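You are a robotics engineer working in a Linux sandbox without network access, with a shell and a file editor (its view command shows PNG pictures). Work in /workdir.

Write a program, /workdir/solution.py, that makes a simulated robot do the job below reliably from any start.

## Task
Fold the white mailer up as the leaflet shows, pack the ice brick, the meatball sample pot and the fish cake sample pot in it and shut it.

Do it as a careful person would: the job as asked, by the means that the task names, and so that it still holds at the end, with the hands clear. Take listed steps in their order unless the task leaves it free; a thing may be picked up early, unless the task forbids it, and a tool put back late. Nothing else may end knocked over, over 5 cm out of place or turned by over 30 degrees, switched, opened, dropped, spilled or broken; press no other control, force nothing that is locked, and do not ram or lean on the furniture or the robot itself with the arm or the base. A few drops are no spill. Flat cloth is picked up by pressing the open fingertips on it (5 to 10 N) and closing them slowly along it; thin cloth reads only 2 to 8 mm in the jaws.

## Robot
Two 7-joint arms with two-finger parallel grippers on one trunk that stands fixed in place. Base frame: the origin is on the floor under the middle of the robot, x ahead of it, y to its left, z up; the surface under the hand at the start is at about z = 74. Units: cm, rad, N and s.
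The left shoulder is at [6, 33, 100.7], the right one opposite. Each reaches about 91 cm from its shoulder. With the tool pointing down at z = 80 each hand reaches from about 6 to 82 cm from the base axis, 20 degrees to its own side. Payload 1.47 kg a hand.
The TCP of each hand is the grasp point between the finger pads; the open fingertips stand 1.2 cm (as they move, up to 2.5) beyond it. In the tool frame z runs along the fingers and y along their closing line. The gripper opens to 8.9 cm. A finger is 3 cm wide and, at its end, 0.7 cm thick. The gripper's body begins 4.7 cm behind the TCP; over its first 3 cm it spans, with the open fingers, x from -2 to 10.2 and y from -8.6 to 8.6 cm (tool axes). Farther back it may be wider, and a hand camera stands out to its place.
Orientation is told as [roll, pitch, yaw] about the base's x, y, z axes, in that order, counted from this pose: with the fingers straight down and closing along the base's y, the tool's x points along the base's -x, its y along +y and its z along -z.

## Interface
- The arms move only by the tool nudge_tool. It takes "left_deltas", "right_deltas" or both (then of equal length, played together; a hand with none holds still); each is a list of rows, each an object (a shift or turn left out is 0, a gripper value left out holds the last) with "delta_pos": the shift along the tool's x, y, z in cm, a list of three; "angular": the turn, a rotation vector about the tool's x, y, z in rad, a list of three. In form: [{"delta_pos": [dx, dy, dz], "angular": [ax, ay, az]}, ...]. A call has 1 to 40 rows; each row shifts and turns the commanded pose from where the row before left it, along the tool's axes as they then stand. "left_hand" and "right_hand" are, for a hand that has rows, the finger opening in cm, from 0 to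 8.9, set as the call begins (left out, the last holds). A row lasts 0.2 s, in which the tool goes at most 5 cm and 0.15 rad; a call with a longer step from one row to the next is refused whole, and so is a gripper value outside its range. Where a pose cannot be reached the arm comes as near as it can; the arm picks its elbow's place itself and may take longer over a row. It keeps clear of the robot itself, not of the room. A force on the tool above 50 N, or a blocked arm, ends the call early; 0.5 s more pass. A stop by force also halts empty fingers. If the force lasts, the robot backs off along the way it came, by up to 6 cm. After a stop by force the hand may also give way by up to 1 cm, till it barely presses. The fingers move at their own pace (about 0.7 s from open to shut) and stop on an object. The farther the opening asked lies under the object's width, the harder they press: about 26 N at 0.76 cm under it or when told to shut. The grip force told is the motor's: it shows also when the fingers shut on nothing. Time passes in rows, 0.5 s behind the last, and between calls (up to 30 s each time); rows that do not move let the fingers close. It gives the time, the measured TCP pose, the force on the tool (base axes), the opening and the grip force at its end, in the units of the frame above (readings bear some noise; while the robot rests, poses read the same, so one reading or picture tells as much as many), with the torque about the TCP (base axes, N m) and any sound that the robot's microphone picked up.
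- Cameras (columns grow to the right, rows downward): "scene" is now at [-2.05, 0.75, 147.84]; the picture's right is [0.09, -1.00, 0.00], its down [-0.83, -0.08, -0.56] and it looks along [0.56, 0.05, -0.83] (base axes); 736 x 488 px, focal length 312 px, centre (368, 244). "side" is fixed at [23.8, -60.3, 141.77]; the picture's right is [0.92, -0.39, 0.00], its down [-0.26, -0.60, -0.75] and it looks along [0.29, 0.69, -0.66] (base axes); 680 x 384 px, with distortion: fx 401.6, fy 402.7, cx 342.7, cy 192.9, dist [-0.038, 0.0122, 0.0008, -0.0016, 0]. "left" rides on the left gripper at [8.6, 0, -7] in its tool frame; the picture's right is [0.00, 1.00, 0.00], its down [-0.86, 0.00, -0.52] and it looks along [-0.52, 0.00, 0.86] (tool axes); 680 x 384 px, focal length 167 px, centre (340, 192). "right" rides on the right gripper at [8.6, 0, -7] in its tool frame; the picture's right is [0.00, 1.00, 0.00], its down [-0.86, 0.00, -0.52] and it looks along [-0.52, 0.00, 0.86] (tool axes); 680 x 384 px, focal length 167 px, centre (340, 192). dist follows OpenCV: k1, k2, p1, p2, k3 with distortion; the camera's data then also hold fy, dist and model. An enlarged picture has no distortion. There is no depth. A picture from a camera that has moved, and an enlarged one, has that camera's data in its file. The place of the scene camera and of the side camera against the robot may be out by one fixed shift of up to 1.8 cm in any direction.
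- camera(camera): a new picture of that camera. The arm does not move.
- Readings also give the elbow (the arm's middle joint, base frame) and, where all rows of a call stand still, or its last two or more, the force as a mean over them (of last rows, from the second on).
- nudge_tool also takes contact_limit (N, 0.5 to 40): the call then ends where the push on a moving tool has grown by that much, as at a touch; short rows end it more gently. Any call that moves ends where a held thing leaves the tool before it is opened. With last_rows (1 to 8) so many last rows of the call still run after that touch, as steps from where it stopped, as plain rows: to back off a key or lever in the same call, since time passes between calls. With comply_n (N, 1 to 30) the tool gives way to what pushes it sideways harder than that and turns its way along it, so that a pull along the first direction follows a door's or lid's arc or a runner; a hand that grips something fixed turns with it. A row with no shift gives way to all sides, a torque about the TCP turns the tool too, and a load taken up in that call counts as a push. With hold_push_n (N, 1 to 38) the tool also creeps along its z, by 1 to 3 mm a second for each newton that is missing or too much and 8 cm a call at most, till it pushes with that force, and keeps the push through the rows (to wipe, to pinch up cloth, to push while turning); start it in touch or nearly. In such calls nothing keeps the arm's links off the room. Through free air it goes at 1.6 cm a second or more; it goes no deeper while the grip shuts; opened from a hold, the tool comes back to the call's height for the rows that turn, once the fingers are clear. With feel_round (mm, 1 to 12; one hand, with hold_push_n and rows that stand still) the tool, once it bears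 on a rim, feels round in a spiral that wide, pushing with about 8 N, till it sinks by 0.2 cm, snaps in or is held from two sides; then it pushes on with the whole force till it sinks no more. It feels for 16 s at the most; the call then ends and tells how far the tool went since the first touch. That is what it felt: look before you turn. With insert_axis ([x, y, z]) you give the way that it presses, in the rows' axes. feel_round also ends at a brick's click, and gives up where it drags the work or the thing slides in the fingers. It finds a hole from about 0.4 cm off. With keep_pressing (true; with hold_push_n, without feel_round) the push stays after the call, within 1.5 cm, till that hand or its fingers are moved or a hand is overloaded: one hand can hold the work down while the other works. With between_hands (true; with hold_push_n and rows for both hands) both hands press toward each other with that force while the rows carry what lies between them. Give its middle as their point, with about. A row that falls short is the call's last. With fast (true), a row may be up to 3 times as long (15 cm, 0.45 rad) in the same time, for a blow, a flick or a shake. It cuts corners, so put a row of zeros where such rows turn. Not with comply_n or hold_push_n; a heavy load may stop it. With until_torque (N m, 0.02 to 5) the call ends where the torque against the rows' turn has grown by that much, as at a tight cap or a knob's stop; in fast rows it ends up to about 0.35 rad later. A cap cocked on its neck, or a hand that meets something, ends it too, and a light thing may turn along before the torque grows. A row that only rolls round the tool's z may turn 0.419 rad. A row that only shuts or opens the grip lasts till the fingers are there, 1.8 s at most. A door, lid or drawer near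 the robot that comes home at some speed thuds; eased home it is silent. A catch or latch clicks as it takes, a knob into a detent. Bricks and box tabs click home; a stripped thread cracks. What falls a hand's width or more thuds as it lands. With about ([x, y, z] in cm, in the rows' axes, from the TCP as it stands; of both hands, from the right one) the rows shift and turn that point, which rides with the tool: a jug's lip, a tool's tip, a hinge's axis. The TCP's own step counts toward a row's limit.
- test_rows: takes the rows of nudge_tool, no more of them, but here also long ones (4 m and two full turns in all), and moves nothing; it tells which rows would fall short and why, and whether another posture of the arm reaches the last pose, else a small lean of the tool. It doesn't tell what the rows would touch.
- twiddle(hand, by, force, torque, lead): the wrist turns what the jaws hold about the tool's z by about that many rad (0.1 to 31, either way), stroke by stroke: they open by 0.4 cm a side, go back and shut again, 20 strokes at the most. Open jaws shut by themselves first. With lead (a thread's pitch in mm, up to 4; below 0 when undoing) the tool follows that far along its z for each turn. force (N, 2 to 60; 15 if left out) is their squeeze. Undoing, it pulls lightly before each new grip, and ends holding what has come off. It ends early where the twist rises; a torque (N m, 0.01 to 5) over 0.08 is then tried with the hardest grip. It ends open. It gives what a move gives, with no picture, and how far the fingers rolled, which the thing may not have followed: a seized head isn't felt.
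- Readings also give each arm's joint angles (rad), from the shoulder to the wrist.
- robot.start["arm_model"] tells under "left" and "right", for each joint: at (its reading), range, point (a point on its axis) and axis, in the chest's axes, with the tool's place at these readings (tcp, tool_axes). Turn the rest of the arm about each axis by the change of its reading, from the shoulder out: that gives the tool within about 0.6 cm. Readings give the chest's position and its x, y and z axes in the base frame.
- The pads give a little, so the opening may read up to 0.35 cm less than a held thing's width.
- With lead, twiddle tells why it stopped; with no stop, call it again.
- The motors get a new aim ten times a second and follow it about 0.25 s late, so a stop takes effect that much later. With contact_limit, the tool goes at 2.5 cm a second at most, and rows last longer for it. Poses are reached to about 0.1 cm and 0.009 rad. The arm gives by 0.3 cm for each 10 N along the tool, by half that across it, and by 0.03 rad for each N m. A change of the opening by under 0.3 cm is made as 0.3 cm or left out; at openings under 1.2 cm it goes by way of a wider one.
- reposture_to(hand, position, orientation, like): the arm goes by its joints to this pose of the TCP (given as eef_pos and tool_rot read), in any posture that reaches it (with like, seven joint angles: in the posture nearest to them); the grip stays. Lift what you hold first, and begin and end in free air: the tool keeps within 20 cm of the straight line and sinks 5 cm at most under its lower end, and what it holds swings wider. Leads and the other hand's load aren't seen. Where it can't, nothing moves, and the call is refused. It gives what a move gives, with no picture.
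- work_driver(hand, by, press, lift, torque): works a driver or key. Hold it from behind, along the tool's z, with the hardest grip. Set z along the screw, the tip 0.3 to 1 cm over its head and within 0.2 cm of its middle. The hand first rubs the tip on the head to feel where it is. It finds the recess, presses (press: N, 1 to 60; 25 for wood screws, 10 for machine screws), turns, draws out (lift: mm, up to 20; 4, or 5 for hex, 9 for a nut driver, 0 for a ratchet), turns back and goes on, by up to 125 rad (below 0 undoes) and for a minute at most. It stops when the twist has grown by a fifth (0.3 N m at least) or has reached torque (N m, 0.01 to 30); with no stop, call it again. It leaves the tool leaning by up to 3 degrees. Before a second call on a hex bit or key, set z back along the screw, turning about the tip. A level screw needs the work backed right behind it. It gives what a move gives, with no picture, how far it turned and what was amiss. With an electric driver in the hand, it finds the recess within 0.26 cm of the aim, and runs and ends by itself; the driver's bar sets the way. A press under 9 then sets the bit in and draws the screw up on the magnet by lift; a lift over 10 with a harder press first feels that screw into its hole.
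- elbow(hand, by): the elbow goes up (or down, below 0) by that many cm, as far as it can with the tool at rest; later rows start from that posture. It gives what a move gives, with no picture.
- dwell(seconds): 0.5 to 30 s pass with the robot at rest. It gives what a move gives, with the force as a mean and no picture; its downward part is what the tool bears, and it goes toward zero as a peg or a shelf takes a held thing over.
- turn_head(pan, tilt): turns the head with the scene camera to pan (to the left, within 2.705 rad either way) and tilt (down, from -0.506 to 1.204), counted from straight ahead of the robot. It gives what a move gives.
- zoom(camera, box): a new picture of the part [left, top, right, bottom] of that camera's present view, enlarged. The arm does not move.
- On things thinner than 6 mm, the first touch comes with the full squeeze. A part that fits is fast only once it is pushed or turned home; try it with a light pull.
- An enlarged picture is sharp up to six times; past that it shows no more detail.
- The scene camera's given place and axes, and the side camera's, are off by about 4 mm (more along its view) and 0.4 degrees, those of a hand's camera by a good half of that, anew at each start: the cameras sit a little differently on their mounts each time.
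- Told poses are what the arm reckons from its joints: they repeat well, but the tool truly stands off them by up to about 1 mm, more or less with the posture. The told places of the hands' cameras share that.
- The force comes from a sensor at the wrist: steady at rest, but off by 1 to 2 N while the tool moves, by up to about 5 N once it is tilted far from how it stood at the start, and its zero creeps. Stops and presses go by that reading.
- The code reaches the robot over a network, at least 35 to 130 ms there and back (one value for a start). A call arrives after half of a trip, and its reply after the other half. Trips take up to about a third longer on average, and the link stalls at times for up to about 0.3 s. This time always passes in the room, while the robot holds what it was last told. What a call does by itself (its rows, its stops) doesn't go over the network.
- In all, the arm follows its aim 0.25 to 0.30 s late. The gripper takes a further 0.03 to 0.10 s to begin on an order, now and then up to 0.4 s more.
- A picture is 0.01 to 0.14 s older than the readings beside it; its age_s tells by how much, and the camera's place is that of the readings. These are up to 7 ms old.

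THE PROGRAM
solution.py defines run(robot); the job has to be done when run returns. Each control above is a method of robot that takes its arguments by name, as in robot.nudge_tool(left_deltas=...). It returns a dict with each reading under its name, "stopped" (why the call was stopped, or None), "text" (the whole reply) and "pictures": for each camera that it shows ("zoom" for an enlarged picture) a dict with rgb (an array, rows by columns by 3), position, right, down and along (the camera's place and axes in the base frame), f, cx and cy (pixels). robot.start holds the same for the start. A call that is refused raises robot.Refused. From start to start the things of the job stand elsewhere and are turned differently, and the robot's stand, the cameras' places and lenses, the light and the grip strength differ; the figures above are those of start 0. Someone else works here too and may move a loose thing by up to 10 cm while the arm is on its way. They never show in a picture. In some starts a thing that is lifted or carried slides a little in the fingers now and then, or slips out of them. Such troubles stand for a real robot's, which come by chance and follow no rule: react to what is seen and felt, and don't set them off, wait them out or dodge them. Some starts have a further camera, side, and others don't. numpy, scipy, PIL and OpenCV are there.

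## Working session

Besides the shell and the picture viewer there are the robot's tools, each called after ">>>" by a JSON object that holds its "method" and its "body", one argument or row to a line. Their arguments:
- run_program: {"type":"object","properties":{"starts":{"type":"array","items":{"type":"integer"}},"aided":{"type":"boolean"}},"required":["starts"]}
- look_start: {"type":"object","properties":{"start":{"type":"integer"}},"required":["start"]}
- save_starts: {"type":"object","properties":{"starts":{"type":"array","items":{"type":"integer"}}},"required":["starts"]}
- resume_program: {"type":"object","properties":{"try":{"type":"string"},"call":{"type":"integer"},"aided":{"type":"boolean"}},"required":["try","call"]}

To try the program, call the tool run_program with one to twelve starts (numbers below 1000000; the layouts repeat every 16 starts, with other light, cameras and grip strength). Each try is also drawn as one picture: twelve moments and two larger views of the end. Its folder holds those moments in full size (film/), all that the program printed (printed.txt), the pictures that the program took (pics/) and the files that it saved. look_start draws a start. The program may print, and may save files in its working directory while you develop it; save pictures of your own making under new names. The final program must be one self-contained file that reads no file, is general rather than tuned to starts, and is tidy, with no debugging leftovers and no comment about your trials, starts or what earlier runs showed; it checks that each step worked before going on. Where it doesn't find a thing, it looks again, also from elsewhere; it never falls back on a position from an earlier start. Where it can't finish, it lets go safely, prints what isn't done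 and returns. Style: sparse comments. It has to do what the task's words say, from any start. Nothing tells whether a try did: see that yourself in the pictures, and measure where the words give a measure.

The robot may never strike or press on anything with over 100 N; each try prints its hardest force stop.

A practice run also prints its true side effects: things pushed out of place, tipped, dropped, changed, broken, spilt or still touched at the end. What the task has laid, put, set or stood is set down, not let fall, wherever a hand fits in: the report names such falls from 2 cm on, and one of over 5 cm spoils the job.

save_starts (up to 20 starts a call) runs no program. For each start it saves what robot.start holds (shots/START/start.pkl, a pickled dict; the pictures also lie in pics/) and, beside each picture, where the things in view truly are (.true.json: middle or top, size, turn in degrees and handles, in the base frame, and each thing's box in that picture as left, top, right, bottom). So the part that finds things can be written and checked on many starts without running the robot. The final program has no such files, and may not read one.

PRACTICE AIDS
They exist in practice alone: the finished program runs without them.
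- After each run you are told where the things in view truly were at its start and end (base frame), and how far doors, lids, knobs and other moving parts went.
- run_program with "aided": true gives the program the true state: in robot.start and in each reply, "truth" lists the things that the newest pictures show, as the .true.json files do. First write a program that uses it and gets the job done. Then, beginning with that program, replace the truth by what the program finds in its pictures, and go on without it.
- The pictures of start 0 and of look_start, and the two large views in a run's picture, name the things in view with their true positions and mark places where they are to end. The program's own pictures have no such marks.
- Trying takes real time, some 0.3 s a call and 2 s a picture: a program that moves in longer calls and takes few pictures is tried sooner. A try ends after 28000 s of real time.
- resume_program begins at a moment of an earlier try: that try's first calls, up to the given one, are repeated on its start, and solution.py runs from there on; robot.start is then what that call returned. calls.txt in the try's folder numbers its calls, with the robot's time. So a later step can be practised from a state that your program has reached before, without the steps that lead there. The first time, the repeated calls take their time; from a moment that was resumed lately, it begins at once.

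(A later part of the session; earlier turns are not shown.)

>>> {"method": "run_program", "body": {
  "starts": [3032,3033,3034,3035,3036,3037,3038,3039,3040,3041,3042,3043]
}}

```text
start 3032: the program ran to its end; ended at 851 s after 481 calls; force stops 0; side effects: none; picture: runs/092_start3032/film.png
truly, at the start (base frame, cm): white mailer middle [51.5, 2.0, 74.1], turned 57.0 degrees; ice brick middle [62.5, -19.9, 75.0], turned -37.0 degrees; white mailer inside top [51.1, 2.2, 74.3], turned 57.0 degrees; meatball sample pot middle [67.2, 25.5, 75.1], turned 176.0 degrees; fish cake sample pot middle [41.1, 28.1, 75.1], turned 156.0 degrees; white mailer left inner wall middle [41.9, -13.1, 74.1], turned to 0.0 degrees (shut 90.0, open 0.0); white mailer left wall top middle [43.4, -10.7, 74.1], turned to -0.0 degrees (shut 90.0, open 0.0); white mailer left outer wall middle [45.0, -8.1, 74.1], turned to -0.0 degrees (shut 90.0, open 0.0); white mailer right lid wing middle [43.8, 18.8, 74.1], turned to 0.0 degrees (shut 90.0, open 0.0); white mailer left front ear middle [51.9, -11.6, 74.1], turned to -0.0 degrees (shut 90.0, open 0.0); white mailer lid middle [38.4, 10.3, 74.1], turned to -0.0 degrees (shut 90.0, open 0.0); white mailer right back ear middle [51.0, 15.6, 74.1], turned to 0.0 degrees (shut 90.0, open 0.0); white mailer left back ear middle [39.0, -3.4, 74.1], turned to 0.0 degrees (shut 90.0, open 0.0); white mailer tuck flap middle [32.3, 14.2, 74.1], turned to -0.0 degrees (shut 90.0, open 0.0); white mailer back wall middle [44.9, 6.2, 74.1], turned to -0.0 degrees (shut 90.0, open 0.0); white mailer right outer wall middle [57.9, 12.1, 74.1], turned to -0.0 degrees (shut 90.0, open 0.0)
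truly, at the end (base frame, cm): white mailer middle [46.8, -0.4, 74.1], turned 88.0 degrees; ice brick middle [46.4, -4.7, 75.3], turned -91.0 degrees; white mailer inside top [46.4, -0.4, 74.3], turned 88.0 degrees; meatball sample pot middle [44.3, 1.5, 75.4], turned -141.0 degrees; fish cake sample pot middle [48.3, 3.5, 75.4], turned 154.0 degrees; white mailer left wall top middle [46.5, -9.5, 79.5], turned to 88.5 degrees (shut 90.0, open 0.0); white mailer right wall top middle [47.2, 8.6, 79.5], turned to 87.8 degrees (shut 90.0, open 0.0); white mailer left back ear middle [43.6, -9.3, 76.6], turned to 89.4 degrees (shut 90.0, open 0.0); white mailer left outer wall middle [46.4, -9.8, 76.8], turned to 89.5 degrees (shut 90.0, open 0.0); white mailer left inner wall middle [46.5, -9.1, 76.9], turned to 90.7 degrees (shut 90.0, open 0.0); white mailer right back ear middle [44.3, 8.7, 76.6], turned to 89.4 degrees (shut 90.0, open 0.0); white mailer left lid wing middle [46.4, -8.5, 77.3], turned to 92.9 degrees (shut 90.0, open 0.0); white mailer right outer wall middle [47.2, 8.9, 76.8], turned to 89.5 degrees (shut 90.0, open 0.0); white mailer left front ear middle [49.4, -9.6, 76.7], turned to 89.4 degrees (shut 90.0, open 0.0); white mailer right inner wall middle [47.2, 8.2, 76.9], turned to 91.4 degrees (shut 90.0, open 0.0); white mailer right lid wing middle [47.1, 7.6, 77.3], turned to 94.6 degrees (shut 90.0, open 0.0)
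truly, parts that move: white mailer left inner wall turns from 90 (shut) to 0 (open) degrees: 0 at the start, 0 to 108.1 on the way, 90.7 at the end; white mailer left wall top turns from 90 (shut) to 0 (open) degrees: -0 at the start, -0 to 99.2 on the way, 88.5 at the end; white mailer left outer wall turns from 90 (shut) to 0 (open) degrees: -0 at the start, -0 to 90.5 on the way, 89.5 at the end; white mailer right lid wing turns from 90 (shut) to 0 (open) degrees: 0 at the start, 0 to 159.5 on the way, 94.6 at the end; white mailer left front ear turns from 90 (shut) to 0 (open) degrees: -0 at the start, -0 to 155 on the way, 89.4 at the end; white mailer lid turns from 90 (shut) to 0 (open) degrees: -0 at the start, -0.7 to 91.2 on the way, 91.2 at the end; white mailer right back ear turns from 90 (shut) to 0 (open) degrees: 0 at the start, -26.2 to 155.4 on the way, 89.4 at the end; white mailer left back ear turns from 90 (shut) to 0 (open) degrees: 0 at the start, -26.2 to 155.5 on the way, 89.4 at the end
The mailer is folded, packed and shut.

start 3033: the program ran to its end; ended at 861 s after 501 calls; force stops 0; side effects: none; picture: runs/092_start3033/film.png
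truly, at the start (base frame, cm): white mailer middle [45.7, -10.4, 74.1], turned 106.0 degrees; ice brick middle [35.4, -33.3, 75.0], turned 116.0 degrees; white mailer inside top [45.3, -10.5, 74.3], turned 106.0 degrees; meatball sample pot middle [50.5, 14.8, 75.1], turned -77.0 degrees; fish cake sample pot middle [35.1, 17.3, 75.1], turned -105.0 degrees; white mailer left inner wall middle [50.5, -27.6, 74.1], turned to -0.0 degrees (shut 90.0, open 0.0); white mailer left wall top middle [49.7, -24.8, 74.1], turned to -0.0 degrees (shut 90.0, open 0.0); white mailer left outer wall middle [48.9, -21.9, 74.1], turned to -0.0 degrees (shut 90.0, open 0.0); white mailer left front ear middle [56.1, -19.1, 74.1], turned to -0.0 degrees (shut 90.0, open 0.0); white mailer left back ear middle [41.3, -23.2, 74.1], turned to 0.0 degrees (shut 90.0, open 0.0); white mailer right inner wall middle [40.9, 6.9, 74.1], turned to 0.0 degrees (shut 90.0, open 0.0); white mailer right wall top middle [41.7, 4.1, 74.1], turned to -0.0 degrees (shut 90.0, open 0.0); white mailer right outer wall middle [42.5, 1.2, 74.1], turned to -0.0 degrees (shut 90.0, open 0.0); white mailer right back ear middle [35.3, -1.6, 74.1], turned to 0.0 degrees (shut 90.0, open 0.0); white mailer left lid wing middle [33.5, -24.3, 74.1], turned to 0.0 degrees (shut 90.0, open 0.0); white mailer right front ear middle [50.1, 2.5, 74.1], turned to -0.0 degrees (shut 90.0, open 0.0)
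truly, at the end (base frame, cm): white mailer middle [44.6, 0.1, 74.1], turned 88.0 degrees; ice brick middle [44.1, -4.2, 75.3], turned 89.0 degrees; white mailer inside top [44.2, 0.1, 74.3], turned 88.0 degrees; meatball sample pot middle [42.2, 2.1, 75.4], turned -109.0 degrees; fish cake sample pot middle [46.3, 4.2, 75.4], turned -106.0 degrees; white mailer right wall top middle [44.9, 9.1, 79.5], turned to 88.8 degrees (shut 90.0, open 0.0); white mailer left wall top middle [44.4, -9.0, 79.5], turned to 88.7 degrees (shut 90.0, open 0.0); white mailer right back ear middle [42.0, 9.2, 76.6], turned to 89.4 degrees (shut 90.0, open 0.0); white mailer right outer wall middle [44.9, 9.4, 76.8], turned to 89.5 degrees (shut 90.0, open 0.0); white mailer left outer wall middle [44.4, -9.3, 76.8], turned to 89.5 degrees (shut 90.0, open 0.0); white mailer left back ear middle [41.5, -8.9, 76.6], turned to 89.4 degrees (shut 90.0, open 0.0); white mailer right inner wall middle [44.9, 8.7, 76.9], turned to 90.4 degrees (shut 90.0, open 0.0); white mailer left inner wall middle [44.4, -8.6, 76.9], turned to 90.5 degrees (shut 90.0, open 0.0); white mailer right lid wing middle [44.8, 8.1, 77.3], turned to 93.6 degrees (shut 90.0, open 0.0); white mailer left lid wing middle [44.4, -7.8, 77.3], turned to 100.9 degrees (shut 90.0, open 0.0); white mailer left front ear middle [47.3, -9.0, 76.7], turned to 89.4 degrees (shut 90.0, open 0.0)
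truly, parts that move: white mailer left inner wall turns from 90 (shut) to 0 (open) degrees: -0 at the start, -0 to 108.2 on the way, 90.5 at the end; white mailer left wall top turns from 90 (shut) to 0 (open) degrees: -0 at the start, -0 to 99 on the way, 88.7 at the end; white mailer left outer wall turns from 90 (shut) to 0 (open) degrees: -0 at the start, -0 to 90.5 on the way, 89.5 at the end; white mailer left front ear turns from 90 (shut) to 0 (open) degrees: -0 at the start, -0.2 to 150.4 on the way, 89.4 at the end; white mailer left back ear turns from 90 (shut) to 0 (open) degrees: 0 at the start, -25.1 to 158.9 on the way, 89.4 at the end; white mailer right inner wall turns from 90 (shut) to 0 (open) degrees: 0 at the start, 0 to 108.6 on the way, 90.4 at the end; white mailer right wall top turns from 90 (shut) to 0 (open) degrees: -0 at the start, -0 to 99.2 on the way, 88.8 at the end; white mailer right outer wall turns from 90 (shut) to 0 (open) degrees: -0 at the start, -0 to 90.5 on the way, 89.5 at the end
The mailer is folded, packed and shut.

start 3034: the program ran to its end; ended at 882 s after 499 calls; force stops 0; side effects: none; picture: runs/092_start3034/film.png
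truly, at the start (base frame, cm): white mailer middle [40.2, -2.8, 74.1], turned -133.0 degrees; ice brick middle [35.4, -23.4, 75.0], turned -9.0 degrees; white mailer inside top [40.5, -3.1, 74.3], turned -133.0 degrees; meatball sample pot middle [44.2, 28.1, 75.1], turned 123.0 degrees; fish cake sample pot middle [36.1, 31.9, 75.1], turned 161.0 degrees; white mailer right lid wing middle [44.7, -20.8, 74.1], turned to 0.0 degrees (shut 90.0, open 0.0); white mailer right back ear middle [38.2, -16.2, 74.1], turned to 0.0 degrees (shut 90.0, open 0.0); white mailer back wall middle [45.9, -8.2, 74.1], turned to -0.0 degrees (shut 90.0, open 0.0); white mailer lid middle [51.5, -13.4, 74.1], turned to -0.0 degrees (shut 90.0, open 0.0); white mailer right outer wall middle [32.0, -11.6, 74.1], turned to -0.0 degrees (shut 90.0, open 0.0); white mailer right wall top middle [30.0, -13.8, 74.1], turned to -0.0 degrees (shut 90.0, open 0.0); white mailer tuck flap middle [56.8, -18.3, 74.1], turned to -0.0 degrees (shut 90.0, open 0.0); white mailer right inner wall middle [28.0, -15.9, 74.1], turned to -0.0 degrees (shut 90.0, open 0.0); white mailer left lid wing middle [58.5, -6.0, 74.1], turned to 0.0 degrees (shut 90.0, open 0.0); white mailer left back ear middle [53.5, 0.1, 74.1], turned to 0.0 degrees (shut 90.0, open 0.0); white mailer right front ear middle [27.0, -5.8, 74.1], turned to -0.0 degrees (shut 90.0, open 0.0)
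truly, at the end (base frame, cm): white mailer middle [45.8, -0.3, 74.1], turned 89.0 degrees; ice brick middle [45.2, -4.6, 75.3], turned -90.0 degrees; white mailer inside top [45.4, -0.3, 74.3], turned 89.0 degrees; meatball sample pot middle [43.4, 1.7, 75.4], turned 120.0 degrees; fish cake sample pot middle [47.4, 3.8, 75.4], turned 159.0 degrees; white mailer left wall top middle [45.6, -9.4, 79.5], turned to 89.6 degrees (shut 90.0, open 0.0); white mailer right wall top middle [46.0, 8.7, 79.5], turned to 87.5 degrees (shut 90.0, open 0.0); white mailer left back ear middle [42.8, -9.3, 76.6], turned to 89.4 degrees (shut 90.0, open 0.0); white mailer left outer wall middle [45.6, -9.7, 76.8], turned to 89.5 degrees (shut 90.0, open 0.0); white mailer left inner wall middle [45.6, -9.0, 76.9], turned to 89.6 degrees (shut 90.0, open 0.0); white mailer right back ear middle [43.2, 8.7, 76.6], turned to 89.4 degrees (shut 90.0, open 0.0); white mailer right outer wall middle [46.1, 9.0, 76.8], turned to 89.5 degrees (shut 90.0, open 0.0); white mailer left lid wing middle [45.6, -8.3, 77.3], turned to 96.0 degrees (shut 90.0, open 0.0); white mailer left front ear middle [48.6, -9.4, 76.7], turned to 89.4 degrees (shut 90.0, open 0.0); white mailer right inner wall middle [46.0, 8.3, 76.9], turned to 91.7 degrees (shut 90.0, open 0.0); white mailer right lid wing middle [46.0, 7.7, 77.3], turned to 94.9 degrees (shut 90.0, open 0.0)
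truly, parts that move: white mailer right lid wing turns from 90 (shut) to 0 (open) degrees: 0 at the start, 0 to 160.3 on the way, 94.9 at the end; white mailer right back ear turns from 90 (shut) to 0 (open) degrees: 0 at the start, -26.2 to 158.8 on the way, 89.4 at the end; white mailer back wall turns from 90 (shut) to 0 (open) degrees: -0 at the start, -0 to 147.2 on the way, 91.4 at the end; white mailer lid turns from 90 (shut) to 0 (open) degrees: -0 at the start, -0.6 to 91.2 on the way, 91.2 at the end; white mailer right outer wall turns from 90 (shut) to 0 (open) degrees: -0 at the start, -0 to 90.5 on the way, 89.5 at the end; white mailer right wall top turns from 90 (shut) to 0 (open) degrees: -0 at the start, -0 to 99.3 on the way, 87.5 at the end; white mailer tuck flap turns from 90 (shut) to 0 (open) degrees: -0 at the start, -0 to 125.7 on the way, 88.3 at the end; white mailer right inner wall turns from 90 (shut) to 0 (open) degrees: -0 at the start, -0 to 108 on the way, 91.7 at the end
The mailer is folded, packed and shut.

start 3035: the program ran to its end; ended at 885 s after 497 calls; force stops 0; side effects: none; picture: runs/092_start3035/film.png
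truly, at the start (base frame, cm): white mailer middle [47.3, 11.0, 74.1], turned 169.0 degrees; ice brick middle [43.9, -25.9, 75.0], turned 10.0 degrees; white mailer inside top [47.2, 10.6, 74.3], turned 169.0 degrees; meatball sample pot middle [41.8, 29.4, 75.1], turned -6.0 degrees; fish cake sample pot middle [37.8, 40.1, 75.1], turned -57.0 degrees; white mailer left lid wing middle [54.3, -6.1, 74.1], turned to 0.0 degrees (shut 90.0, open 0.0); white mailer lid middle [44.4, -4.2, 74.1], turned to -0.0 degrees (shut 90.0, open 0.0); white mailer left back ear middle [56.9, 1.4, 74.1], turned to 0.0 degrees (shut 90.0, open 0.0); white mailer back wall middle [45.8, 3.3, 74.1], turned to -0.0 degrees (shut 90.0, open 0.0); white mailer tuck flap middle [43.1, -11.3, 74.1], turned to -0.0 degrees (shut 90.0, open 0.0); white mailer left outer wall middle [59.1, 8.8, 74.1], turned to -0.0 degrees (shut 90.0, open 0.0); white mailer left wall top middle [62.0, 8.2, 74.1], turned to -0.0 degrees (shut 90.0, open 0.0); white mailer right lid wing middle [34.4, -2.4, 74.1], turned to 0.0 degrees (shut 90.0, open 0.0); leaflet middle [78.4, 3.5, 87.3], turned -93.0 degrees; white mailer left inner wall middle [64.8, 7.7, 74.1], turned to -0.0 degrees (shut 90.0, open 0.0); white mailer right back ear middle [34.8, 5.5, 74.1], turned to 0.0 degrees (shut 90.0, open 0.0)
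truly, at the end (base frame, cm): white mailer middle [45.3, -0.2, 74.1], turned 88.0 degrees; ice brick middle [44.9, -4.6, 75.3], turned 92.0 degrees; white mailer inside top [44.9, -0.2, 74.3], turned 88.0 degrees; meatball sample pot middle [42.8, 1.9, 75.4], turned -8.0 degrees; fish cake sample pot middle [46.8, 4.1, 75.4], turned -59.0 degrees; white mailer left wall top middle [45.0, -9.2, 79.5], turned to 89.3 degrees (shut 90.0, open 0.0); white mailer right wall top middle [45.6, 8.8, 79.5], turned to 88.9 degrees (shut 90.0, open 0.0); white mailer left outer wall middle [45.0, -9.5, 76.8], turned to 89.5 degrees (shut 90.0, open 0.0); white mailer left back ear middle [42.2, -9.1, 76.6], turned to 89.4 degrees (shut 90.0, open 0.0); white mailer right back ear middle [42.8, 8.9, 76.6], turned to 89.4 degrees (shut 90.0, open 0.0); white mailer right outer wall middle [45.6, 9.2, 76.8], turned to 89.5 degrees (shut 90.0, open 0.0); white mailer left inner wall middle [45.0, -8.8, 76.9], turned to 89.9 degrees (shut 90.0, open 0.0); white mailer left lid wing middle [45.0, -8.2, 77.3], turned to 95.6 degrees (shut 90.0, open 0.0); white mailer right inner wall middle [45.6, 8.5, 76.9], turned to 90.3 degrees (shut 90.0, open 0.0); white mailer left front ear middle [48.0, -9.3, 76.7], turned to 89.4 degrees (shut 90.0, open 0.0); white mailer right lid wing middle [45.6, 7.8, 77.3], turned to 95.3 degrees (shut 90.0, open 0.0)
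truly, parts that move: white mailer left lid wing turns from 90 (shut) to 0 (open) degrees: 0 at the start, -0.5 to 160.8 on the way, 95.6 at the end; white mailer lid turns from 90 (shut) to 0 (open) degrees: -0 at the start, -0.5 to 91.2 on the way, 91.2 at the end; white mailer left back ear turns from 90 (shut) to 0 (open) degrees: 0 at the start, -27.1 to 155.7 on the way, 89.4 at the end; white mailer back wall turns from 90 (shut) to 0 (open) degrees: -0 at the start, -0 to 147.4 on the way, 91.4 at the end; white mailer tuck flap turns from 90 (shut) to 0 (open) degrees: -0 at the start, -0 to 124.2 on the way, 88.3 at the end; white mailer left outer wall turns from 90 (shut) to 0 (open) degrees: -0 at the start, -0 to 90.5 on the way, 89.5 at the end; white mailer left wall top turns from 90 (shut) to 0 (open) degrees: -0 at the start, -0 to 99.2 on the way, 89.3 at the end; white mailer right lid wing turns from 90 (shut) to 0 (open) degrees: 0 at the start, 0 to 160.5 on the way, 95.3 at the end
The ice brick slipped out of the fingers.
The mailer is folded, packed and shut.

start 3036: the program ran to its end; ended at 851 s after 503 calls; force stops 0; side effects: none; picture: runs/092_start3036/film.png
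truly, at the start (base frame, cm): white mailer middle [44.2, 3.7, 74.1], turned -1.0 degrees; ice brick middle [48.2, -25.8, 75.0], turned -89.0 degrees; white mailer inside top [44.2, 4.1, 74.3], turned -1.0 degrees; meatball sample pot middle [48.3, 36.9, 75.1], turned -32.0 degrees; fish cake sample pot middle [33.8, 36.5, 75.1], turned 129.0 degrees; white mailer front wall middle [44.1, -4.1, 74.1], turned to 0.0 degrees (shut 90.0, open 0.0); white mailer right front ear middle [55.3, -4.1, 74.1], turned to -0.0 degrees (shut 90.0, open 0.0); white mailer right outer wall middle [56.2, 3.5, 74.1], turned to -0.0 degrees (shut 90.0, open 0.0); white mailer right wall top middle [59.1, 3.5, 74.1], turned to -0.0 degrees (shut 90.0, open 0.0); white mailer left front ear middle [32.8, -3.8, 74.1], turned to -0.0 degrees (shut 90.0, open 0.0); white mailer right inner wall middle [62.0, 3.5, 74.1], turned to -0.0 degrees (shut 90.0, open 0.0); white mailer tuck flap middle [44.4, 26.4, 74.1], turned to -0.0 degrees (shut 90.0, open 0.0); white mailer lid middle [44.3, 19.1, 74.1], turned to -0.0 degrees (shut 90.0, open 0.0); white mailer left lid wing middle [34.2, 19.3, 74.1], turned to 0.0 degrees (shut 90.0, open 0.0); white mailer right back ear middle [55.5, 11.2, 74.1], turned to 0.0 degrees (shut 90.0, open 0.0); white mailer back wall middle [44.2, 11.5, 74.1], turned to -0.0 degrees (shut 90.0, open 0.0)
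truly, at the end (base frame, cm): white mailer middle [46.0, 0.1, 74.1], turned 87.0 degrees; ice brick middle [45.5, -4.2, 75.3], turned -91.0 degrees; white mailer inside top [45.6, 0.1, 74.3], turned 87.0 degrees; meatball sample pot middle [43.5, 2.1, 75.4], turned -32.0 degrees; fish cake sample pot middle [47.7, 4.1, 75.4], turned 126.0 degrees; white mailer left wall top middle [45.6, -8.9, 79.5], turned to 89.8 degrees (shut 90.0, open 0.0); white mailer right wall top middle [46.5, 9.1, 79.5], turned to 88.6 degrees (shut 90.0, open 0.0); white mailer right back ear middle [43.6, 9.2, 76.6], turned to 89.4 degrees (shut 90.0, open 0.0); white mailer left outer wall middle [45.6, -9.3, 76.8], turned to 89.5 degrees (shut 90.0, open 0.0); white mailer right outer wall middle [46.5, 9.4, 76.8], turned to 89.5 degrees (shut 90.0, open 0.0); white mailer left back ear middle [42.7, -8.8, 76.6], turned to 89.4 degrees (shut 90.0, open 0.0); white mailer left inner wall middle [45.6, -8.6, 76.9], turned to 89.5 degrees (shut 90.0, open 0.0); white mailer right inner wall middle [46.5, 8.7, 76.9], turned to 90.6 degrees (shut 90.0, open 0.0); white mailer right lid wing middle [46.4, 8.2, 77.3], turned to 91.0 degrees (shut 90.0, open 0.0); white mailer left lid wing middle [45.6, -7.9, 77.3], turned to 95.5 degrees (shut 90.0, open 0.0); white mailer left front ear middle [48.5, -9.1, 76.7], turned to 89.4 degrees (shut 90.0, open 0.0)
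truly, parts that move: white mailer front wall turns from 90 (shut) to 0 (open) degrees: 0 at the start, 0 to 130.8 on the way, 89 at the end; white mailer right front ear turns from 90 (shut) to 0 (open) degrees: -0 at the start, -0.1 to 152 on the way, 89.4 at the end; white mailer right outer wall turns from 90 (shut) to 0 (open) degrees: -0 at the start, -0 to 90.5 on the way, 89.5 at the end; white mailer right wall top turns from 90 (shut) to 0 (open) degrees: -0 at the start, -0 to 99.5 on the way, 88.6 at the end; white mailer left front ear turns from 90 (shut) to 0 (open) degrees: -0 at the start, -0 to 151.7 on the way, 89.4 at the end; white mailer right inner wall turns from 90 (shut) to 0 (open) degrees: -0 at the start, -0 to 108.3 on the way, 90.6 at the end; white mailer tuck flap turns from 90 (shut) to 0 (open) degrees: -0 at the start, -0 to 125.2 on the way, 88.3 at the end; white mailer lid turns from 90 (shut) to 0 (open) degrees: -0 at the start, -0.5 to 91.2 on the way, 91.2 at the end
The mailer is folded, packed and shut.

start 3037: the program ran to its end; ended at 889 s after 505 calls; force stops 0; side effects: none; picture: runs/092_start3037/film.png
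truly, at the start (base frame, cm): white mailer middle [57.7, -10.3, 74.1], turned -21.0 degrees; ice brick middle [58.3, -39.4, 75.0], turned 16.0 degrees; white mailer inside top [57.8, -9.9, 74.3], turned -21.0 degrees; meatball sample pot middle [46.0, 18.8, 75.1], turned -147.0 degrees; fish cake sample pot middle [55.9, 20.4, 75.1], turned -178.0 degrees; white mailer tuck flap middle [65.6, 11.0, 74.1], turned to -0.0 degrees (shut 90.0, open 0.0); white mailer left front ear middle [44.5, -13.6, 74.1], turned to -0.0 degrees (shut 90.0, open 0.0); white mailer front wall middle [54.9, -17.6, 74.1], turned to 0.0 degrees (shut 90.0, open 0.0); white mailer left lid wing middle [53.7, 7.8, 74.1], turned to 0.0 degrees (shut 90.0, open 0.0); white mailer lid middle [63.1, 4.1, 74.1], turned to -0.0 degrees (shut 90.0, open 0.0); white mailer right lid wing middle [72.6, 0.7, 74.1], turned to 0.0 degrees (shut 90.0, open 0.0); white mailer left outer wall middle [46.4, -6.1, 74.1], turned to -0.0 degrees (shut 90.0, open 0.0); white mailer right front ear middle [65.5, -21.4, 74.1], turned to -0.0 degrees (shut 90.0, open 0.0); white mailer left wall top middle [43.6, -5.1, 74.1], turned to -0.0 degrees (shut 90.0, open 0.0); white mailer back wall middle [60.4, -3.0, 74.1], turned to -0.0 degrees (shut 90.0, open 0.0); white mailer left back ear middle [49.8, 0.8, 74.1], turned to 0.0 degrees (shut 90.0, open 0.0)
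truly, at the end (base frame, cm): white mailer middle [49.8, 0.4, 74.1], turned 86.0 degrees; ice brick middle [49.2, -3.7, 75.3], turned 86.0 degrees; white mailer inside top [49.4, 0.4, 74.3], turned 86.0 degrees; meatball sample pot middle [47.3, 2.4, 75.4], turned -106.0 degrees; fish cake sample pot middle [51.4, 4.5, 75.4], turned 178.0 degrees; white mailer right wall top middle [50.4, 9.4, 79.5], turned to 90.0 degrees (shut 90.0, open 0.0); white mailer left wall top middle [49.2, -8.6, 79.4], turned to 94.9 degrees (shut 90.0, open 0.0); white mailer right back ear middle [47.6, 9.6, 76.6], turned to 89.4 degrees (shut 90.0, open 0.0); white mailer right outer wall middle [50.4, 9.7, 76.8], turned to 89.5 degrees (shut 90.0, open 0.0); white mailer left back ear middle [46.3, -8.4, 76.6], turned to 89.5 degrees (shut 90.0, open 0.0); white mailer left outer wall middle [49.1, -8.9, 76.8], turned to 89.5 degrees (shut 90.0, open 0.0); white mailer right inner wall middle [50.4, 9.0, 76.9], turned to 89.2 degrees (shut 90.0, open 0.0); white mailer right lid wing middle [50.3, 8.5, 77.3], turned to 91.5 degrees (shut 90.0, open 0.0); white mailer left inner wall middle [49.2, -8.2, 76.8], turned to 84.3 degrees (shut 90.0, open 0.0); white mailer left lid wing middle [49.2, -7.6, 77.3], turned to 95.2 degrees (shut 90.0, open 0.0); white mailer left front ear middle [52.1, -8.8, 76.7], turned to 89.4 degrees (shut 90.0, open 0.0)
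truly, parts that move: white mailer tuck flap turns from 90 (shut) to 0 (open) degrees: -0 at the start, -0.3 to 124.9 on the way, 88.3 at the end; white mailer left front ear turns from 90 (shut) to 0 (open) degrees: -0 at the start, -0 to 154.5 on the way, 89.4 at the end; white mailer front wall turns from 90 (shut) to 0 (open) degrees: 0 at the start, 0 to 130.7 on the way, 89 at the end; white mailer left lid wing turns from 90 (shut) to 0 (open) degrees: 0 at the start, -0.6 to 160 on the way, 95.2 at the end; white mailer lid turns from 90 (shut) to 0 (open) degrees: -0 at the start, -0.4 to 91.2 on the way, 91.2 at the end; white mailer right lid wing turns from 90 (shut) to 0 (open) degrees: 0 at the start, 0 to 155 on the way, 91.5 at the end; white mailer left outer wall turns from 90 (shut) to 0 (open) degrees: -0 at the start, -0 to 90.5 on the way, 89.5 at the end; white mailer right front ear turns from 90 (shut) to 0 (open) degrees: -0 at the start, -0.2 to 153.4 on the way, 89.4 at the end
The mailer is folded, packed and shut.

start 3038: the program ran to its end; ended at 898 s after 496 calls; force stops 0; side effects: none; picture: runs/092_start3038/film.png
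truly, at the start (base frame, cm): white mailer middle [41.3, 1.4, 74.1], turned -90.0 degrees; ice brick middle [39.3, -34.6, 75.0], turned 115.0 degrees; white mailer inside top [41.7, 1.4, 74.3], turned -90.0 degrees; meatball sample pot middle [49.0, 31.0, 75.1], turned 112.0 degrees; fish cake sample pot middle [29.4, 22.3, 75.1], turned -35.0 degrees; white mailer left inner wall middle [41.3, 19.3, 74.1], turned to -0.0 degrees (shut 90.0, open 0.0); white mailer left wall top middle [41.3, 16.4, 74.1], turned to -0.0 degrees (shut 90.0, open 0.0); white mailer left back ear middle [49.0, 12.6, 74.1], turned to 0.0 degrees (shut 90.0, open 0.0); white mailer left outer wall middle [41.3, 13.4, 74.1], turned to -0.0 degrees (shut 90.0, open 0.0); white mailer left lid wing middle [56.8, 11.5, 74.1], turned to 0.0 degrees (shut 90.0, open 0.0); white mailer left front ear middle [33.7, 12.7, 74.1], turned to -0.0 degrees (shut 90.0, open 0.0); white mailer right inner wall middle [41.3, -16.5, 74.1], turned to 0.0 degrees (shut 90.0, open 0.0); white mailer right wall top middle [41.3, -13.6, 74.1], turned to -0.0 degrees (shut 90.0, open 0.0); white mailer right outer wall middle [41.3, -10.6, 74.1], turned to -0.0 degrees (shut 90.0, open 0.0); white mailer right back ear middle [48.9, -9.8, 74.1], turned to 0.0 degrees (shut 90.0, open 0.0); white mailer back wall middle [49.1, 1.4, 74.1], turned to -0.0 degrees (shut 90.0, open 0.0)
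truly, at the end (base frame, cm): white mailer middle [45.4, -0.1, 74.1], turned 88.0 degrees; ice brick middle [44.7, -4.3, 75.3], turned 90.0 degrees; white mailer inside top [45.0, 0.0, 74.3], turned 88.0 degrees; meatball sample pot middle [43.1, 1.8, 75.4], turned 112.0 degrees; fish cake sample pot middle [47.1, 4.1, 75.4], turned -37.0 degrees; white mailer left wall top middle [45.1, -9.1, 79.5], turned to 88.9 degrees (shut 90.0, open 0.0); white mailer right wall top middle [45.6, 9.0, 79.5], turned to 89.3 degrees (shut 90.0, open 0.0); white mailer right back ear middle [42.8, 9.0, 76.6], turned to 89.4 degrees (shut 90.0, open 0.0); white mailer left outer wall middle [45.1, -9.4, 76.8], turned to 89.5 degrees (shut 90.0, open 0.0); white mailer left back ear middle [42.3, -9.0, 76.6], turned to 89.4 degrees (shut 90.0, open 0.0); white mailer right outer wall middle [45.6, 9.3, 76.8], turned to 89.5 degrees (shut 90.0, open 0.0); white mailer left inner wall middle [45.1, -8.7, 76.9], turned to 90.3 degrees (shut 90.0, open 0.0); white mailer right inner wall middle [45.6, 8.6, 76.9], turned to 90.0 degrees (shut 90.0, open 0.0); white mailer right lid wing middle [45.6, 8.1, 77.3], turned to 90.8 degrees (shut 90.0, open 0.0); white mailer left lid wing middle [45.1, -8.1, 77.3], turned to 95.6 degrees (shut 90.0, open 0.0); white mailer left front ear middle [48.1, -9.2, 76.7], turned to 89.4 degrees (shut 90.0, open 0.0)
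truly, parts that move: white mailer left inner wall turns from 90 (shut) to 0 (open) degrees: -0 at the start, -0 to 108.6 on the way, 90.3 at the end; white mailer left wall top turns from 90 (shut) to 0 (open) degrees: -0 at the start, -0 to 99.2 on the way, 88.9 at the end; white mailer left back ear turns from 90 (shut) to 0 (open) degrees: 0 at the start, -24.4 to 155.7 on the way, 89.4 at the end; white mailer left outer wall turns from 90 (shut) to 0 (open) degrees: -0 at the start, -0 to 90.5 on the way, 89.5 at the end; white mailer left lid wing turns from 90 (shut) to 0 (open) degrees: 0 at the start, -0.9 to 160.8 on the way, 95.6 at the end; white mailer left front ear turns from 90 (shut) to 0 (open) degrees: -0 at the start, -0.1 to 156.6 on the way, 89.4 at the end; white mailer right inner wall turns from 90 (shut) to 0 (open) degrees: 0 at the start, 0 to 105.9 on the way, 90 at the end; white mailer right wall top turns from 90 (shut) to 0 (open) degrees: -0 at the start, -0 to 99.3 on the way, 89.3 at the end
The mailer is folded, packed and shut.

start 3039: the program ran to its end; ended at 875 s after 523 calls; force stops 0; side effects: none; picture: runs/092_start3039/film.png
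truly, at the start (base frame, cm): white mailer middle [60.1, 4.2, 74.1], turned 62.0 degrees; ice brick middle [55.9, -28.0, 75.0], turned -68.0 degrees; white mailer inside top [59.7, 4.4, 74.3], turned 62.0 degrees; meatball sample pot middle [60.4, 32.4, 75.1], turned 102.0 degrees; fish cake sample pot middle [39.5, 31.7, 75.1], turned 82.0 degrees; white mailer left back ear middle [48.0, -2.0, 74.1], turned to 0.0 degrees (shut 90.0, open 0.0); white mailer left inner wall middle [51.6, -11.5, 74.1], turned to -0.0 degrees (shut 90.0, open 0.0); white mailer left wall top middle [53.0, -9.0, 74.1], turned to -0.0 degrees (shut 90.0, open 0.0); white mailer left outer wall middle [54.4, -6.4, 74.1], turned to -0.0 degrees (shut 90.0, open 0.0); white mailer left lid wing middle [41.6, 2.7, 74.1], turned to 0.0 degrees (shut 90.0, open 0.0); white mailer left front ear middle [61.5, -9.3, 74.1], turned to -0.0 degrees (shut 90.0, open 0.0); white mailer back wall middle [53.2, 7.9, 74.1], turned to -0.0 degrees (shut 90.0, open 0.0); white mailer lid middle [46.5, 11.5, 74.1], turned to -0.0 degrees (shut 90.0, open 0.0); white mailer front wall middle [66.9, 0.5, 74.1], turned to 0.0 degrees (shut 90.0, open 0.0); white mailer right lid wing middle [51.2, 20.5, 74.1], turned to 0.0 degrees (shut 90.0, open 0.0); white mailer tuck flap middle [40.1, 15.0, 74.1], turned to -0.0 degrees (shut 90.0, open 0.0)
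truly, at the end (base frame, cm): white mailer middle [46.4, 0.0, 74.1], turned 88.0 degrees; ice brick middle [45.7, -4.3, 75.3], turned -92.0 degrees; white mailer inside top [46.0, 0.1, 74.3], turned 88.0 degrees; meatball sample pot middle [43.8, 2.0, 75.4], turned 96.0 degrees; fish cake sample pot middle [48.0, 4.1, 75.4], turned 78.0 degrees; white mailer right wall top middle [46.7, 9.1, 79.5], turned to 89.4 degrees (shut 90.0, open 0.0); white mailer left wall top middle [46.0, -9.0, 79.5], turned to 88.1 degrees (shut 90.0, open 0.0); white mailer right back ear middle [43.9, 9.2, 76.6], turned to 89.4 degrees (shut 90.0, open 0.0); white mailer right outer wall middle [46.8, 9.4, 76.8], turned to 89.5 degrees (shut 90.0, open 0.0); white mailer left outer wall middle [46.0, -9.3, 76.8], turned to 89.5 degrees (shut 90.0, open 0.0); white mailer left back ear middle [43.1, -8.8, 76.6], turned to 89.4 degrees (shut 90.0, open 0.0); white mailer right inner wall middle [46.7, 8.7, 76.9], turned to 89.8 degrees (shut 90.0, open 0.0); white mailer left inner wall middle [46.0, -8.6, 76.9], turned to 91.1 degrees (shut 90.0, open 0.0); white mailer right lid wing middle [46.7, 8.2, 77.3], turned to 91.8 degrees (shut 90.0, open 0.0); white mailer left lid wing middle [46.0, -7.9, 77.3], turned to 96.2 degrees (shut 90.0, open 0.0); white mailer left front ear middle [48.9, -9.1, 76.7], turned to 89.4 degrees (shut 90.0, open 0.0)
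truly, parts that move: white mailer left back ear turns from 90 (shut) to 0 (open) degrees: 0 at the start, -27.8 to 156.1 on the way, 89.4 at the end; white mailer left inner wall turns from 90 (shut) to 0 (open) degrees: -0 at the start, -0 to 109 on the way, 91.1 at the end; white mailer left wall top turns from 90 (shut) to 0 (open) degrees: -0 at the start, -0 to 99.3 on the way, 88.1 at the end; white mailer left outer wall turns from 90 (shut) to 0 (open) degrees: -0 at the start, -0 to 90.5 on the way, 89.5 at the end; white mailer left lid wing turns from 90 (shut) to 0 (open) degrees: 0 at the start, -0.4 to 161.9 on the way, 96.2 at the end; white mailer left front ear turns from 90 (shut) to 0 (open) degrees: -0 at the start, -0 to 154.1 on the way, 89.4 at the end; white mailer back wall turns from 90 (shut) to 0 (open) degrees: -0 at the start, -0.1 to 148 on the way, 91.4 at the end; white mailer lid turns from 90 (shut) to 0 (open) degrees: -0 at the start, -0.3 to 91.2 on the way, 91.2 at the end
The ice brick slipped out of the fingers.
The meatball sample pot slipped out of the fingers.
The mailer is folded, packed and shut.

start 3040: the program ran to its end; ended at 882 s after 485 calls; force stops 0; side effects: none; picture: runs/092_start3040/film.png
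truly, at the start (base frame, cm): white mailer middle [52.0, 7.2, 74.1], turned 99.0 degrees; ice brick middle [47.2, -28.3, 75.0], turned 64.0 degrees; white mailer inside top [51.6, 7.1, 74.3], turned 99.0 degrees; meatball sample pot middle [39.6, 48.1, 75.1], turned -134.0 degrees; fish cake sample pot middle [42.9, 34.2, 75.1], turned 141.0 degrees; white mailer left back ear middle [46.2, -5.1, 74.1], turned to 0.0 degrees (shut 90.0, open 0.0); white mailer left lid wing middle [38.2, -5.2, 74.1], turned to 0.0 degrees (shut 90.0, open 0.0); white mailer left wall top middle [54.3, -7.6, 74.1], turned to -0.0 degrees (shut 90.0, open 0.0); white mailer left inner wall middle [54.7, -10.5, 74.1], turned to -0.0 degrees (shut 90.0, open 0.0); white mailer left outer wall middle [53.9, -4.7, 74.1], turned to -0.0 degrees (shut 90.0, open 0.0); white mailer back wall middle [44.3, 6.0, 74.1], turned to -0.0 degrees (shut 90.0, open 0.0); white mailer lid middle [36.8, 4.8, 74.1], turned to -0.0 degrees (shut 90.0, open 0.0); white mailer left front ear middle [61.3, -2.8, 74.1], turned to -0.0 degrees (shut 90.0, open 0.0); white mailer tuck flap middle [29.6, 3.7, 74.1], turned to -0.0 degrees (shut 90.0, open 0.0); white mailer right back ear middle [42.8, 17.1, 74.1], turned to 0.0 degrees (shut 90.0, open 0.0); white mailer right inner wall middle [49.3, 24.9, 74.1], turned to 0.0 degrees (shut 90.0, open 0.0)
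truly, at the end (base frame, cm): white mailer middle [46.3, -0.3, 74.1], turned 88.0 degrees; ice brick middle [45.9, -4.4, 75.3], turned 88.0 degrees; white mailer inside top [45.9, -0.3, 74.3], turned 88.0 degrees; meatball sample pot middle [43.9, 1.8, 75.4], turned -151.0 degrees; fish cake sample pot middle [47.9, 3.8, 75.4], turned 138.0 degrees; white mailer left wall top middle [46.0, -9.3, 79.4], turned to 90.9 degrees (shut 90.0, open 0.0); white mailer right wall top middle [46.6, 8.7, 79.5], turned to 89.3 degrees (shut 90.0, open 0.0); white mailer left back ear middle [43.2, -9.2, 76.6], turned to 89.4 degrees (shut 90.0, open 0.0); white mailer left outer wall middle [46.0, -9.6, 76.8], turned to 89.5 degrees (shut 90.0, open 0.0); white mailer right back ear middle [43.8, 8.8, 76.6], turned to 89.4 degrees (shut 90.0, open 0.0); white mailer left inner wall middle [46.0, -8.9, 76.9], turned to 88.4 degrees (shut 90.0, open 0.0); white mailer right outer wall middle [46.6, 9.1, 76.8], turned to 89.5 degrees (shut 90.0, open 0.0); white mailer left lid wing middle [46.0, -8.3, 77.3], turned to 96.2 degrees (shut 90.0, open 0.0); white mailer right inner wall middle [46.6, 8.4, 76.9], turned to 89.9 degrees (shut 90.0, open 0.0); white mailer left front ear middle [49.0, -9.4, 76.7], turned to 89.4 degrees (shut 90.0, open 0.0); white mailer right lid wing middle [46.6, 7.9, 77.3], turned to 92.0 degrees (shut 90.0, open 0.0)
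truly, parts that move: white mailer left back ear turns from 90 (shut) to 0 (open) degrees: 0 at the start, -26 to 156.9 on the way, 89.4 at the end; white mailer left lid wing turns from 90 (shut) to 0 (open) degrees: 0 at the start, -0.5 to 161.7 on the way, 96.2 at the end; white mailer left wall top turns from 90 (shut) to 0 (open) degrees: -0 at the start, -0 to 99.1 on the way, 90.9 at the end; white mailer left inner wall turns from 90 (shut) to 0 (open) degrees: -0 at the start, -0 to 109.3 on the way, 88.4 at the end; white mailer left outer wall turns from 90 (shut) to 0 (open) degrees: -0 at the start, -0 to 90.5 on the way, 89.5 at the end; white mailer back wall turns from 90 (shut) to 0 (open) degrees: -0 at the start, -0 to 147.1 on the way, 91.4 at the end; white mailer lid turns from 90 (shut) to 0 (open) degrees: -0 at the start, -0.5 to 91.2 on the way, 91.2 at the end; white mailer left front ear turns from 90 (shut) to 0 (open) degrees: -0 at the start, -0.1 to 156.3 on the way, 89.4 at the end
The mailer is folded, packed and shut.

start 3041: the program ran to its end; ended at 932 s after 509 calls; force stops 0; side effects: none; picture: runs/092_start3041/film.png
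truly, at the start (base frame, cm): white mailer middle [64.6, 7.7, 74.1], turned 136.0 degrees; ice brick middle [64.8, -22.5, 75.0], turned 145.0 degrees; white mailer inside top [64.3, 7.4, 74.3], turned 136.0 degrees; meatball sample pot middle [61.4, 36.9, 75.1], turned 132.0 degrees; fish cake sample pot middle [57.6, 28.7, 75.1], turned 109.0 degrees; white mailer right inner wall middle [51.7, 20.1, 74.1], turned to 0.0 degrees (shut 90.0, open 0.0); white mailer right wall top middle [53.8, 18.1, 74.1], turned to -0.0 degrees (shut 90.0, open 0.0); white mailer tuck flap middle [48.8, -8.7, 74.1], turned to -0.0 degrees (shut 90.0, open 0.0); white mailer right outer wall middle [56.0, 16.0, 74.1], turned to -0.0 degrees (shut 90.0, open 0.0); white mailer right front ear middle [61.8, 21.0, 74.1], turned to -0.0 degrees (shut 90.0, open 0.0); white mailer lid middle [53.9, -3.4, 74.1], turned to -0.0 degrees (shut 90.0, open 0.0); white mailer right lid wing middle [46.6, 3.5, 74.1], turned to 0.0 degrees (shut 90.0, open 0.0); white mailer right back ear middle [51.2, 10.0, 74.1], turned to 0.0 degrees (shut 90.0, open 0.0); white mailer left lid wing middle [61.1, -10.5, 74.1], turned to 0.0 degrees (shut 90.0, open 0.0); white mailer back wall middle [59.2, 2.1, 74.1], turned to -0.0 degrees (shut 90.0, open 0.0); white mailer left back ear middle [67.4, -5.6, 74.1], turned to 0.0 degrees (shut 90.0, open 0.0)
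truly, at the end (base frame, cm): white mailer middle [53.5, 0.2, 74.1], turned 89.0 degrees; ice brick middle [52.9, -4.0, 75.3], turned 90.0 degrees; white mailer inside top [53.1, 0.2, 74.3], turned 89.0 degrees; meatball sample pot middle [51.2, 2.2, 75.4], turned 100.0 degrees; fish cake sample pot middle [55.2, 4.4, 75.4], turned 112.0 degrees; white mailer right wall top middle [53.7, 9.2, 79.5], turned to 89.5 degrees (shut 90.0, open 0.0); white mailer left wall top middle [53.4, -8.8, 79.4], turned to 91.2 degrees (shut 90.0, open 0.0); white mailer right back ear middle [50.8, 9.2, 76.6], turned to 89.4 degrees (shut 90.0, open 0.0); white mailer left back ear middle [50.5, -8.8, 76.6], turned to 89.4 degrees (shut 90.0, open 0.0); white mailer right outer wall middle [53.7, 9.5, 76.8], turned to 89.5 degrees (shut 90.0, open 0.0); white mailer left outer wall middle [53.4, -9.2, 76.8], turned to 89.5 degrees (shut 90.0, open 0.0); white mailer right inner wall middle [53.7, 8.8, 76.9], turned to 89.7 degrees (shut 90.0, open 0.0); white mailer right lid wing middle [53.6, 8.3, 77.3], turned to 91.1 degrees (shut 90.0, open 0.0); white mailer left inner wall middle [53.4, -8.5, 76.9], turned to 88.0 degrees (shut 90.0, open 0.0); white mailer left lid wing middle [53.3, -8.0, 77.3], turned to 91.8 degrees (shut 90.0, open 0.0); white mailer right front ear middle [56.6, 9.1, 76.7], turned to 89.4 degrees (shut 90.0, open 0.0)
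truly, parts that move: white mailer right inner wall turns from 90 (shut) to 0 (open) degrees: 0 at the start, 0 to 108.4 on the way, 89.7 at the end; white mailer right wall top turns from 90 (shut) to 0 (open) degrees: -0 at the start, -0 to 99.2 on the way, 89.5 at the end; white mailer tuck flap turns from 90 (shut) to 0 (open) degrees: -0 at the start, -0 to 126.1 on the way, 88.3 at the end; white mailer right outer wall turns from 90 (shut) to 0 (open) degrees: -0 at the start, -0 to 90.5 on the way, 89.5 at the end; white mailer right front ear turns from 90 (shut) to 0 (open) degrees: -0 at the start, -0 to 154.6 on the way, 89.4 at the end; white mailer lid turns from 90 (shut) to 0 (open) degrees: -0 at the start, -0.5 to 91.2 on the way, 91.2 at the end; white mailer right lid wing turns from 90 (shut) to 0 (open) degrees: 0 at the start, 0 to 153.5 on the way, 91.1 at the end; white mailer right back ear turns from 90 (shut) to 0 (open) degrees: 0 at the start, -23.1 to 159.1 on the way, 89.4 at the end
The mailer is folded, packed and shut.

start 3042: the program ran to its end; ended at 880 s after 507 calls; force stops 0; side effects: none; picture: runs/092_start3042/film.png
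truly, at the start (base frame, cm): white mailer middle [58.2, 0.4, 74.1], turned -33.0 degrees; ice brick middle [46.6, -21.0, 75.0], turned -139.0 degrees; white mailer inside top [58.5, 0.8, 74.3], turned -33.0 degrees; meatball sample pot middle [57.7, 32.4, 75.1], turned 135.0 degrees; fish cake sample pot middle [39.6, 27.7, 75.1], turned -141.0 degrees; white mailer front wall middle [54.0, -6.1, 74.1], turned to 0.0 degrees (shut 90.0, open 0.0); white mailer left front ear middle [44.7, 0.2, 74.1], turned to -0.0 degrees (shut 90.0, open 0.0); white mailer left inner wall middle [43.3, 10.3, 74.1], turned to -0.0 degrees (shut 90.0, open 0.0); white mailer right front ear middle [63.4, -12.1, 74.1], turned to -0.0 degrees (shut 90.0, open 0.0); white mailer left wall top middle [45.7, 8.7, 74.1], turned to -0.0 degrees (shut 90.0, open 0.0); white mailer left outer wall middle [48.2, 7.0, 74.1], turned to -0.0 degrees (shut 90.0, open 0.0); white mailer left back ear middle [53.1, 13.0, 74.1], turned to 0.0 degrees (shut 90.0, open 0.0); white mailer left lid wing middle [58.4, 19.0, 74.1], turned to 0.0 degrees (shut 90.0, open 0.0); white mailer right outer wall middle [68.3, -6.2, 74.1], turned to -0.0 degrees (shut 90.0, open 0.0); white mailer right wall top middle [70.8, -7.8, 74.1], turned to -0.0 degrees (shut 90.0, open 0.0); white mailer back wall middle [62.6, 7.0, 74.1], turned to -0.0 degrees (shut 90.0, open 0.0)
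truly, at the end (base frame, cm): white mailer middle [46.1, -0.4, 74.1], turned 87.0 degrees; ice brick middle [45.7, -4.9, 75.3], turned -92.0 degrees; white mailer inside top [45.7, -0.4, 74.3], turned 87.0 degrees; meatball sample pot middle [43.5, 1.4, 75.4], turned 163.0 degrees; fish cake sample pot middle [47.5, 3.6, 75.4], turned -143.0 degrees; white mailer left wall top middle [45.7, -9.4, 79.5], turned to 88.2 degrees (shut 90.0, open 0.0); white mailer right wall top middle [46.5, 8.6, 79.5], turned to 89.1 degrees (shut 90.0, open 0.0); white mailer left outer wall middle [45.7, -9.7, 76.8], turned to 89.5 degrees (shut 90.0, open 0.0); white mailer left back ear middle [42.9, -9.3, 76.6], turned to 89.4 degrees (shut 90.0, open 0.0); white mailer left inner wall middle [45.7, -9.0, 76.9], turned to 91.0 degrees (shut 90.0, open 0.0); white mailer right back ear middle [43.7, 8.7, 76.6], turned to 89.4 degrees (shut 90.0, open 0.0); white mailer left lid wing middle [45.7, -8.4, 77.3], turned to 94.5 degrees (shut 90.0, open 0.0); white mailer right outer wall middle [46.5, 9.0, 76.8], turned to 89.5 degrees (shut 90.0, open 0.0); white mailer left front ear middle [48.7, -9.5, 76.7], turned to 89.4 degrees (shut 90.0, open 0.0); white mailer right inner wall middle [46.5, 8.2, 76.9], turned to 90.1 degrees (shut 90.0, open 0.0); white mailer right lid wing middle [46.4, 7.7, 77.3], turned to 93.5 degrees (shut 90.0, open 0.0)
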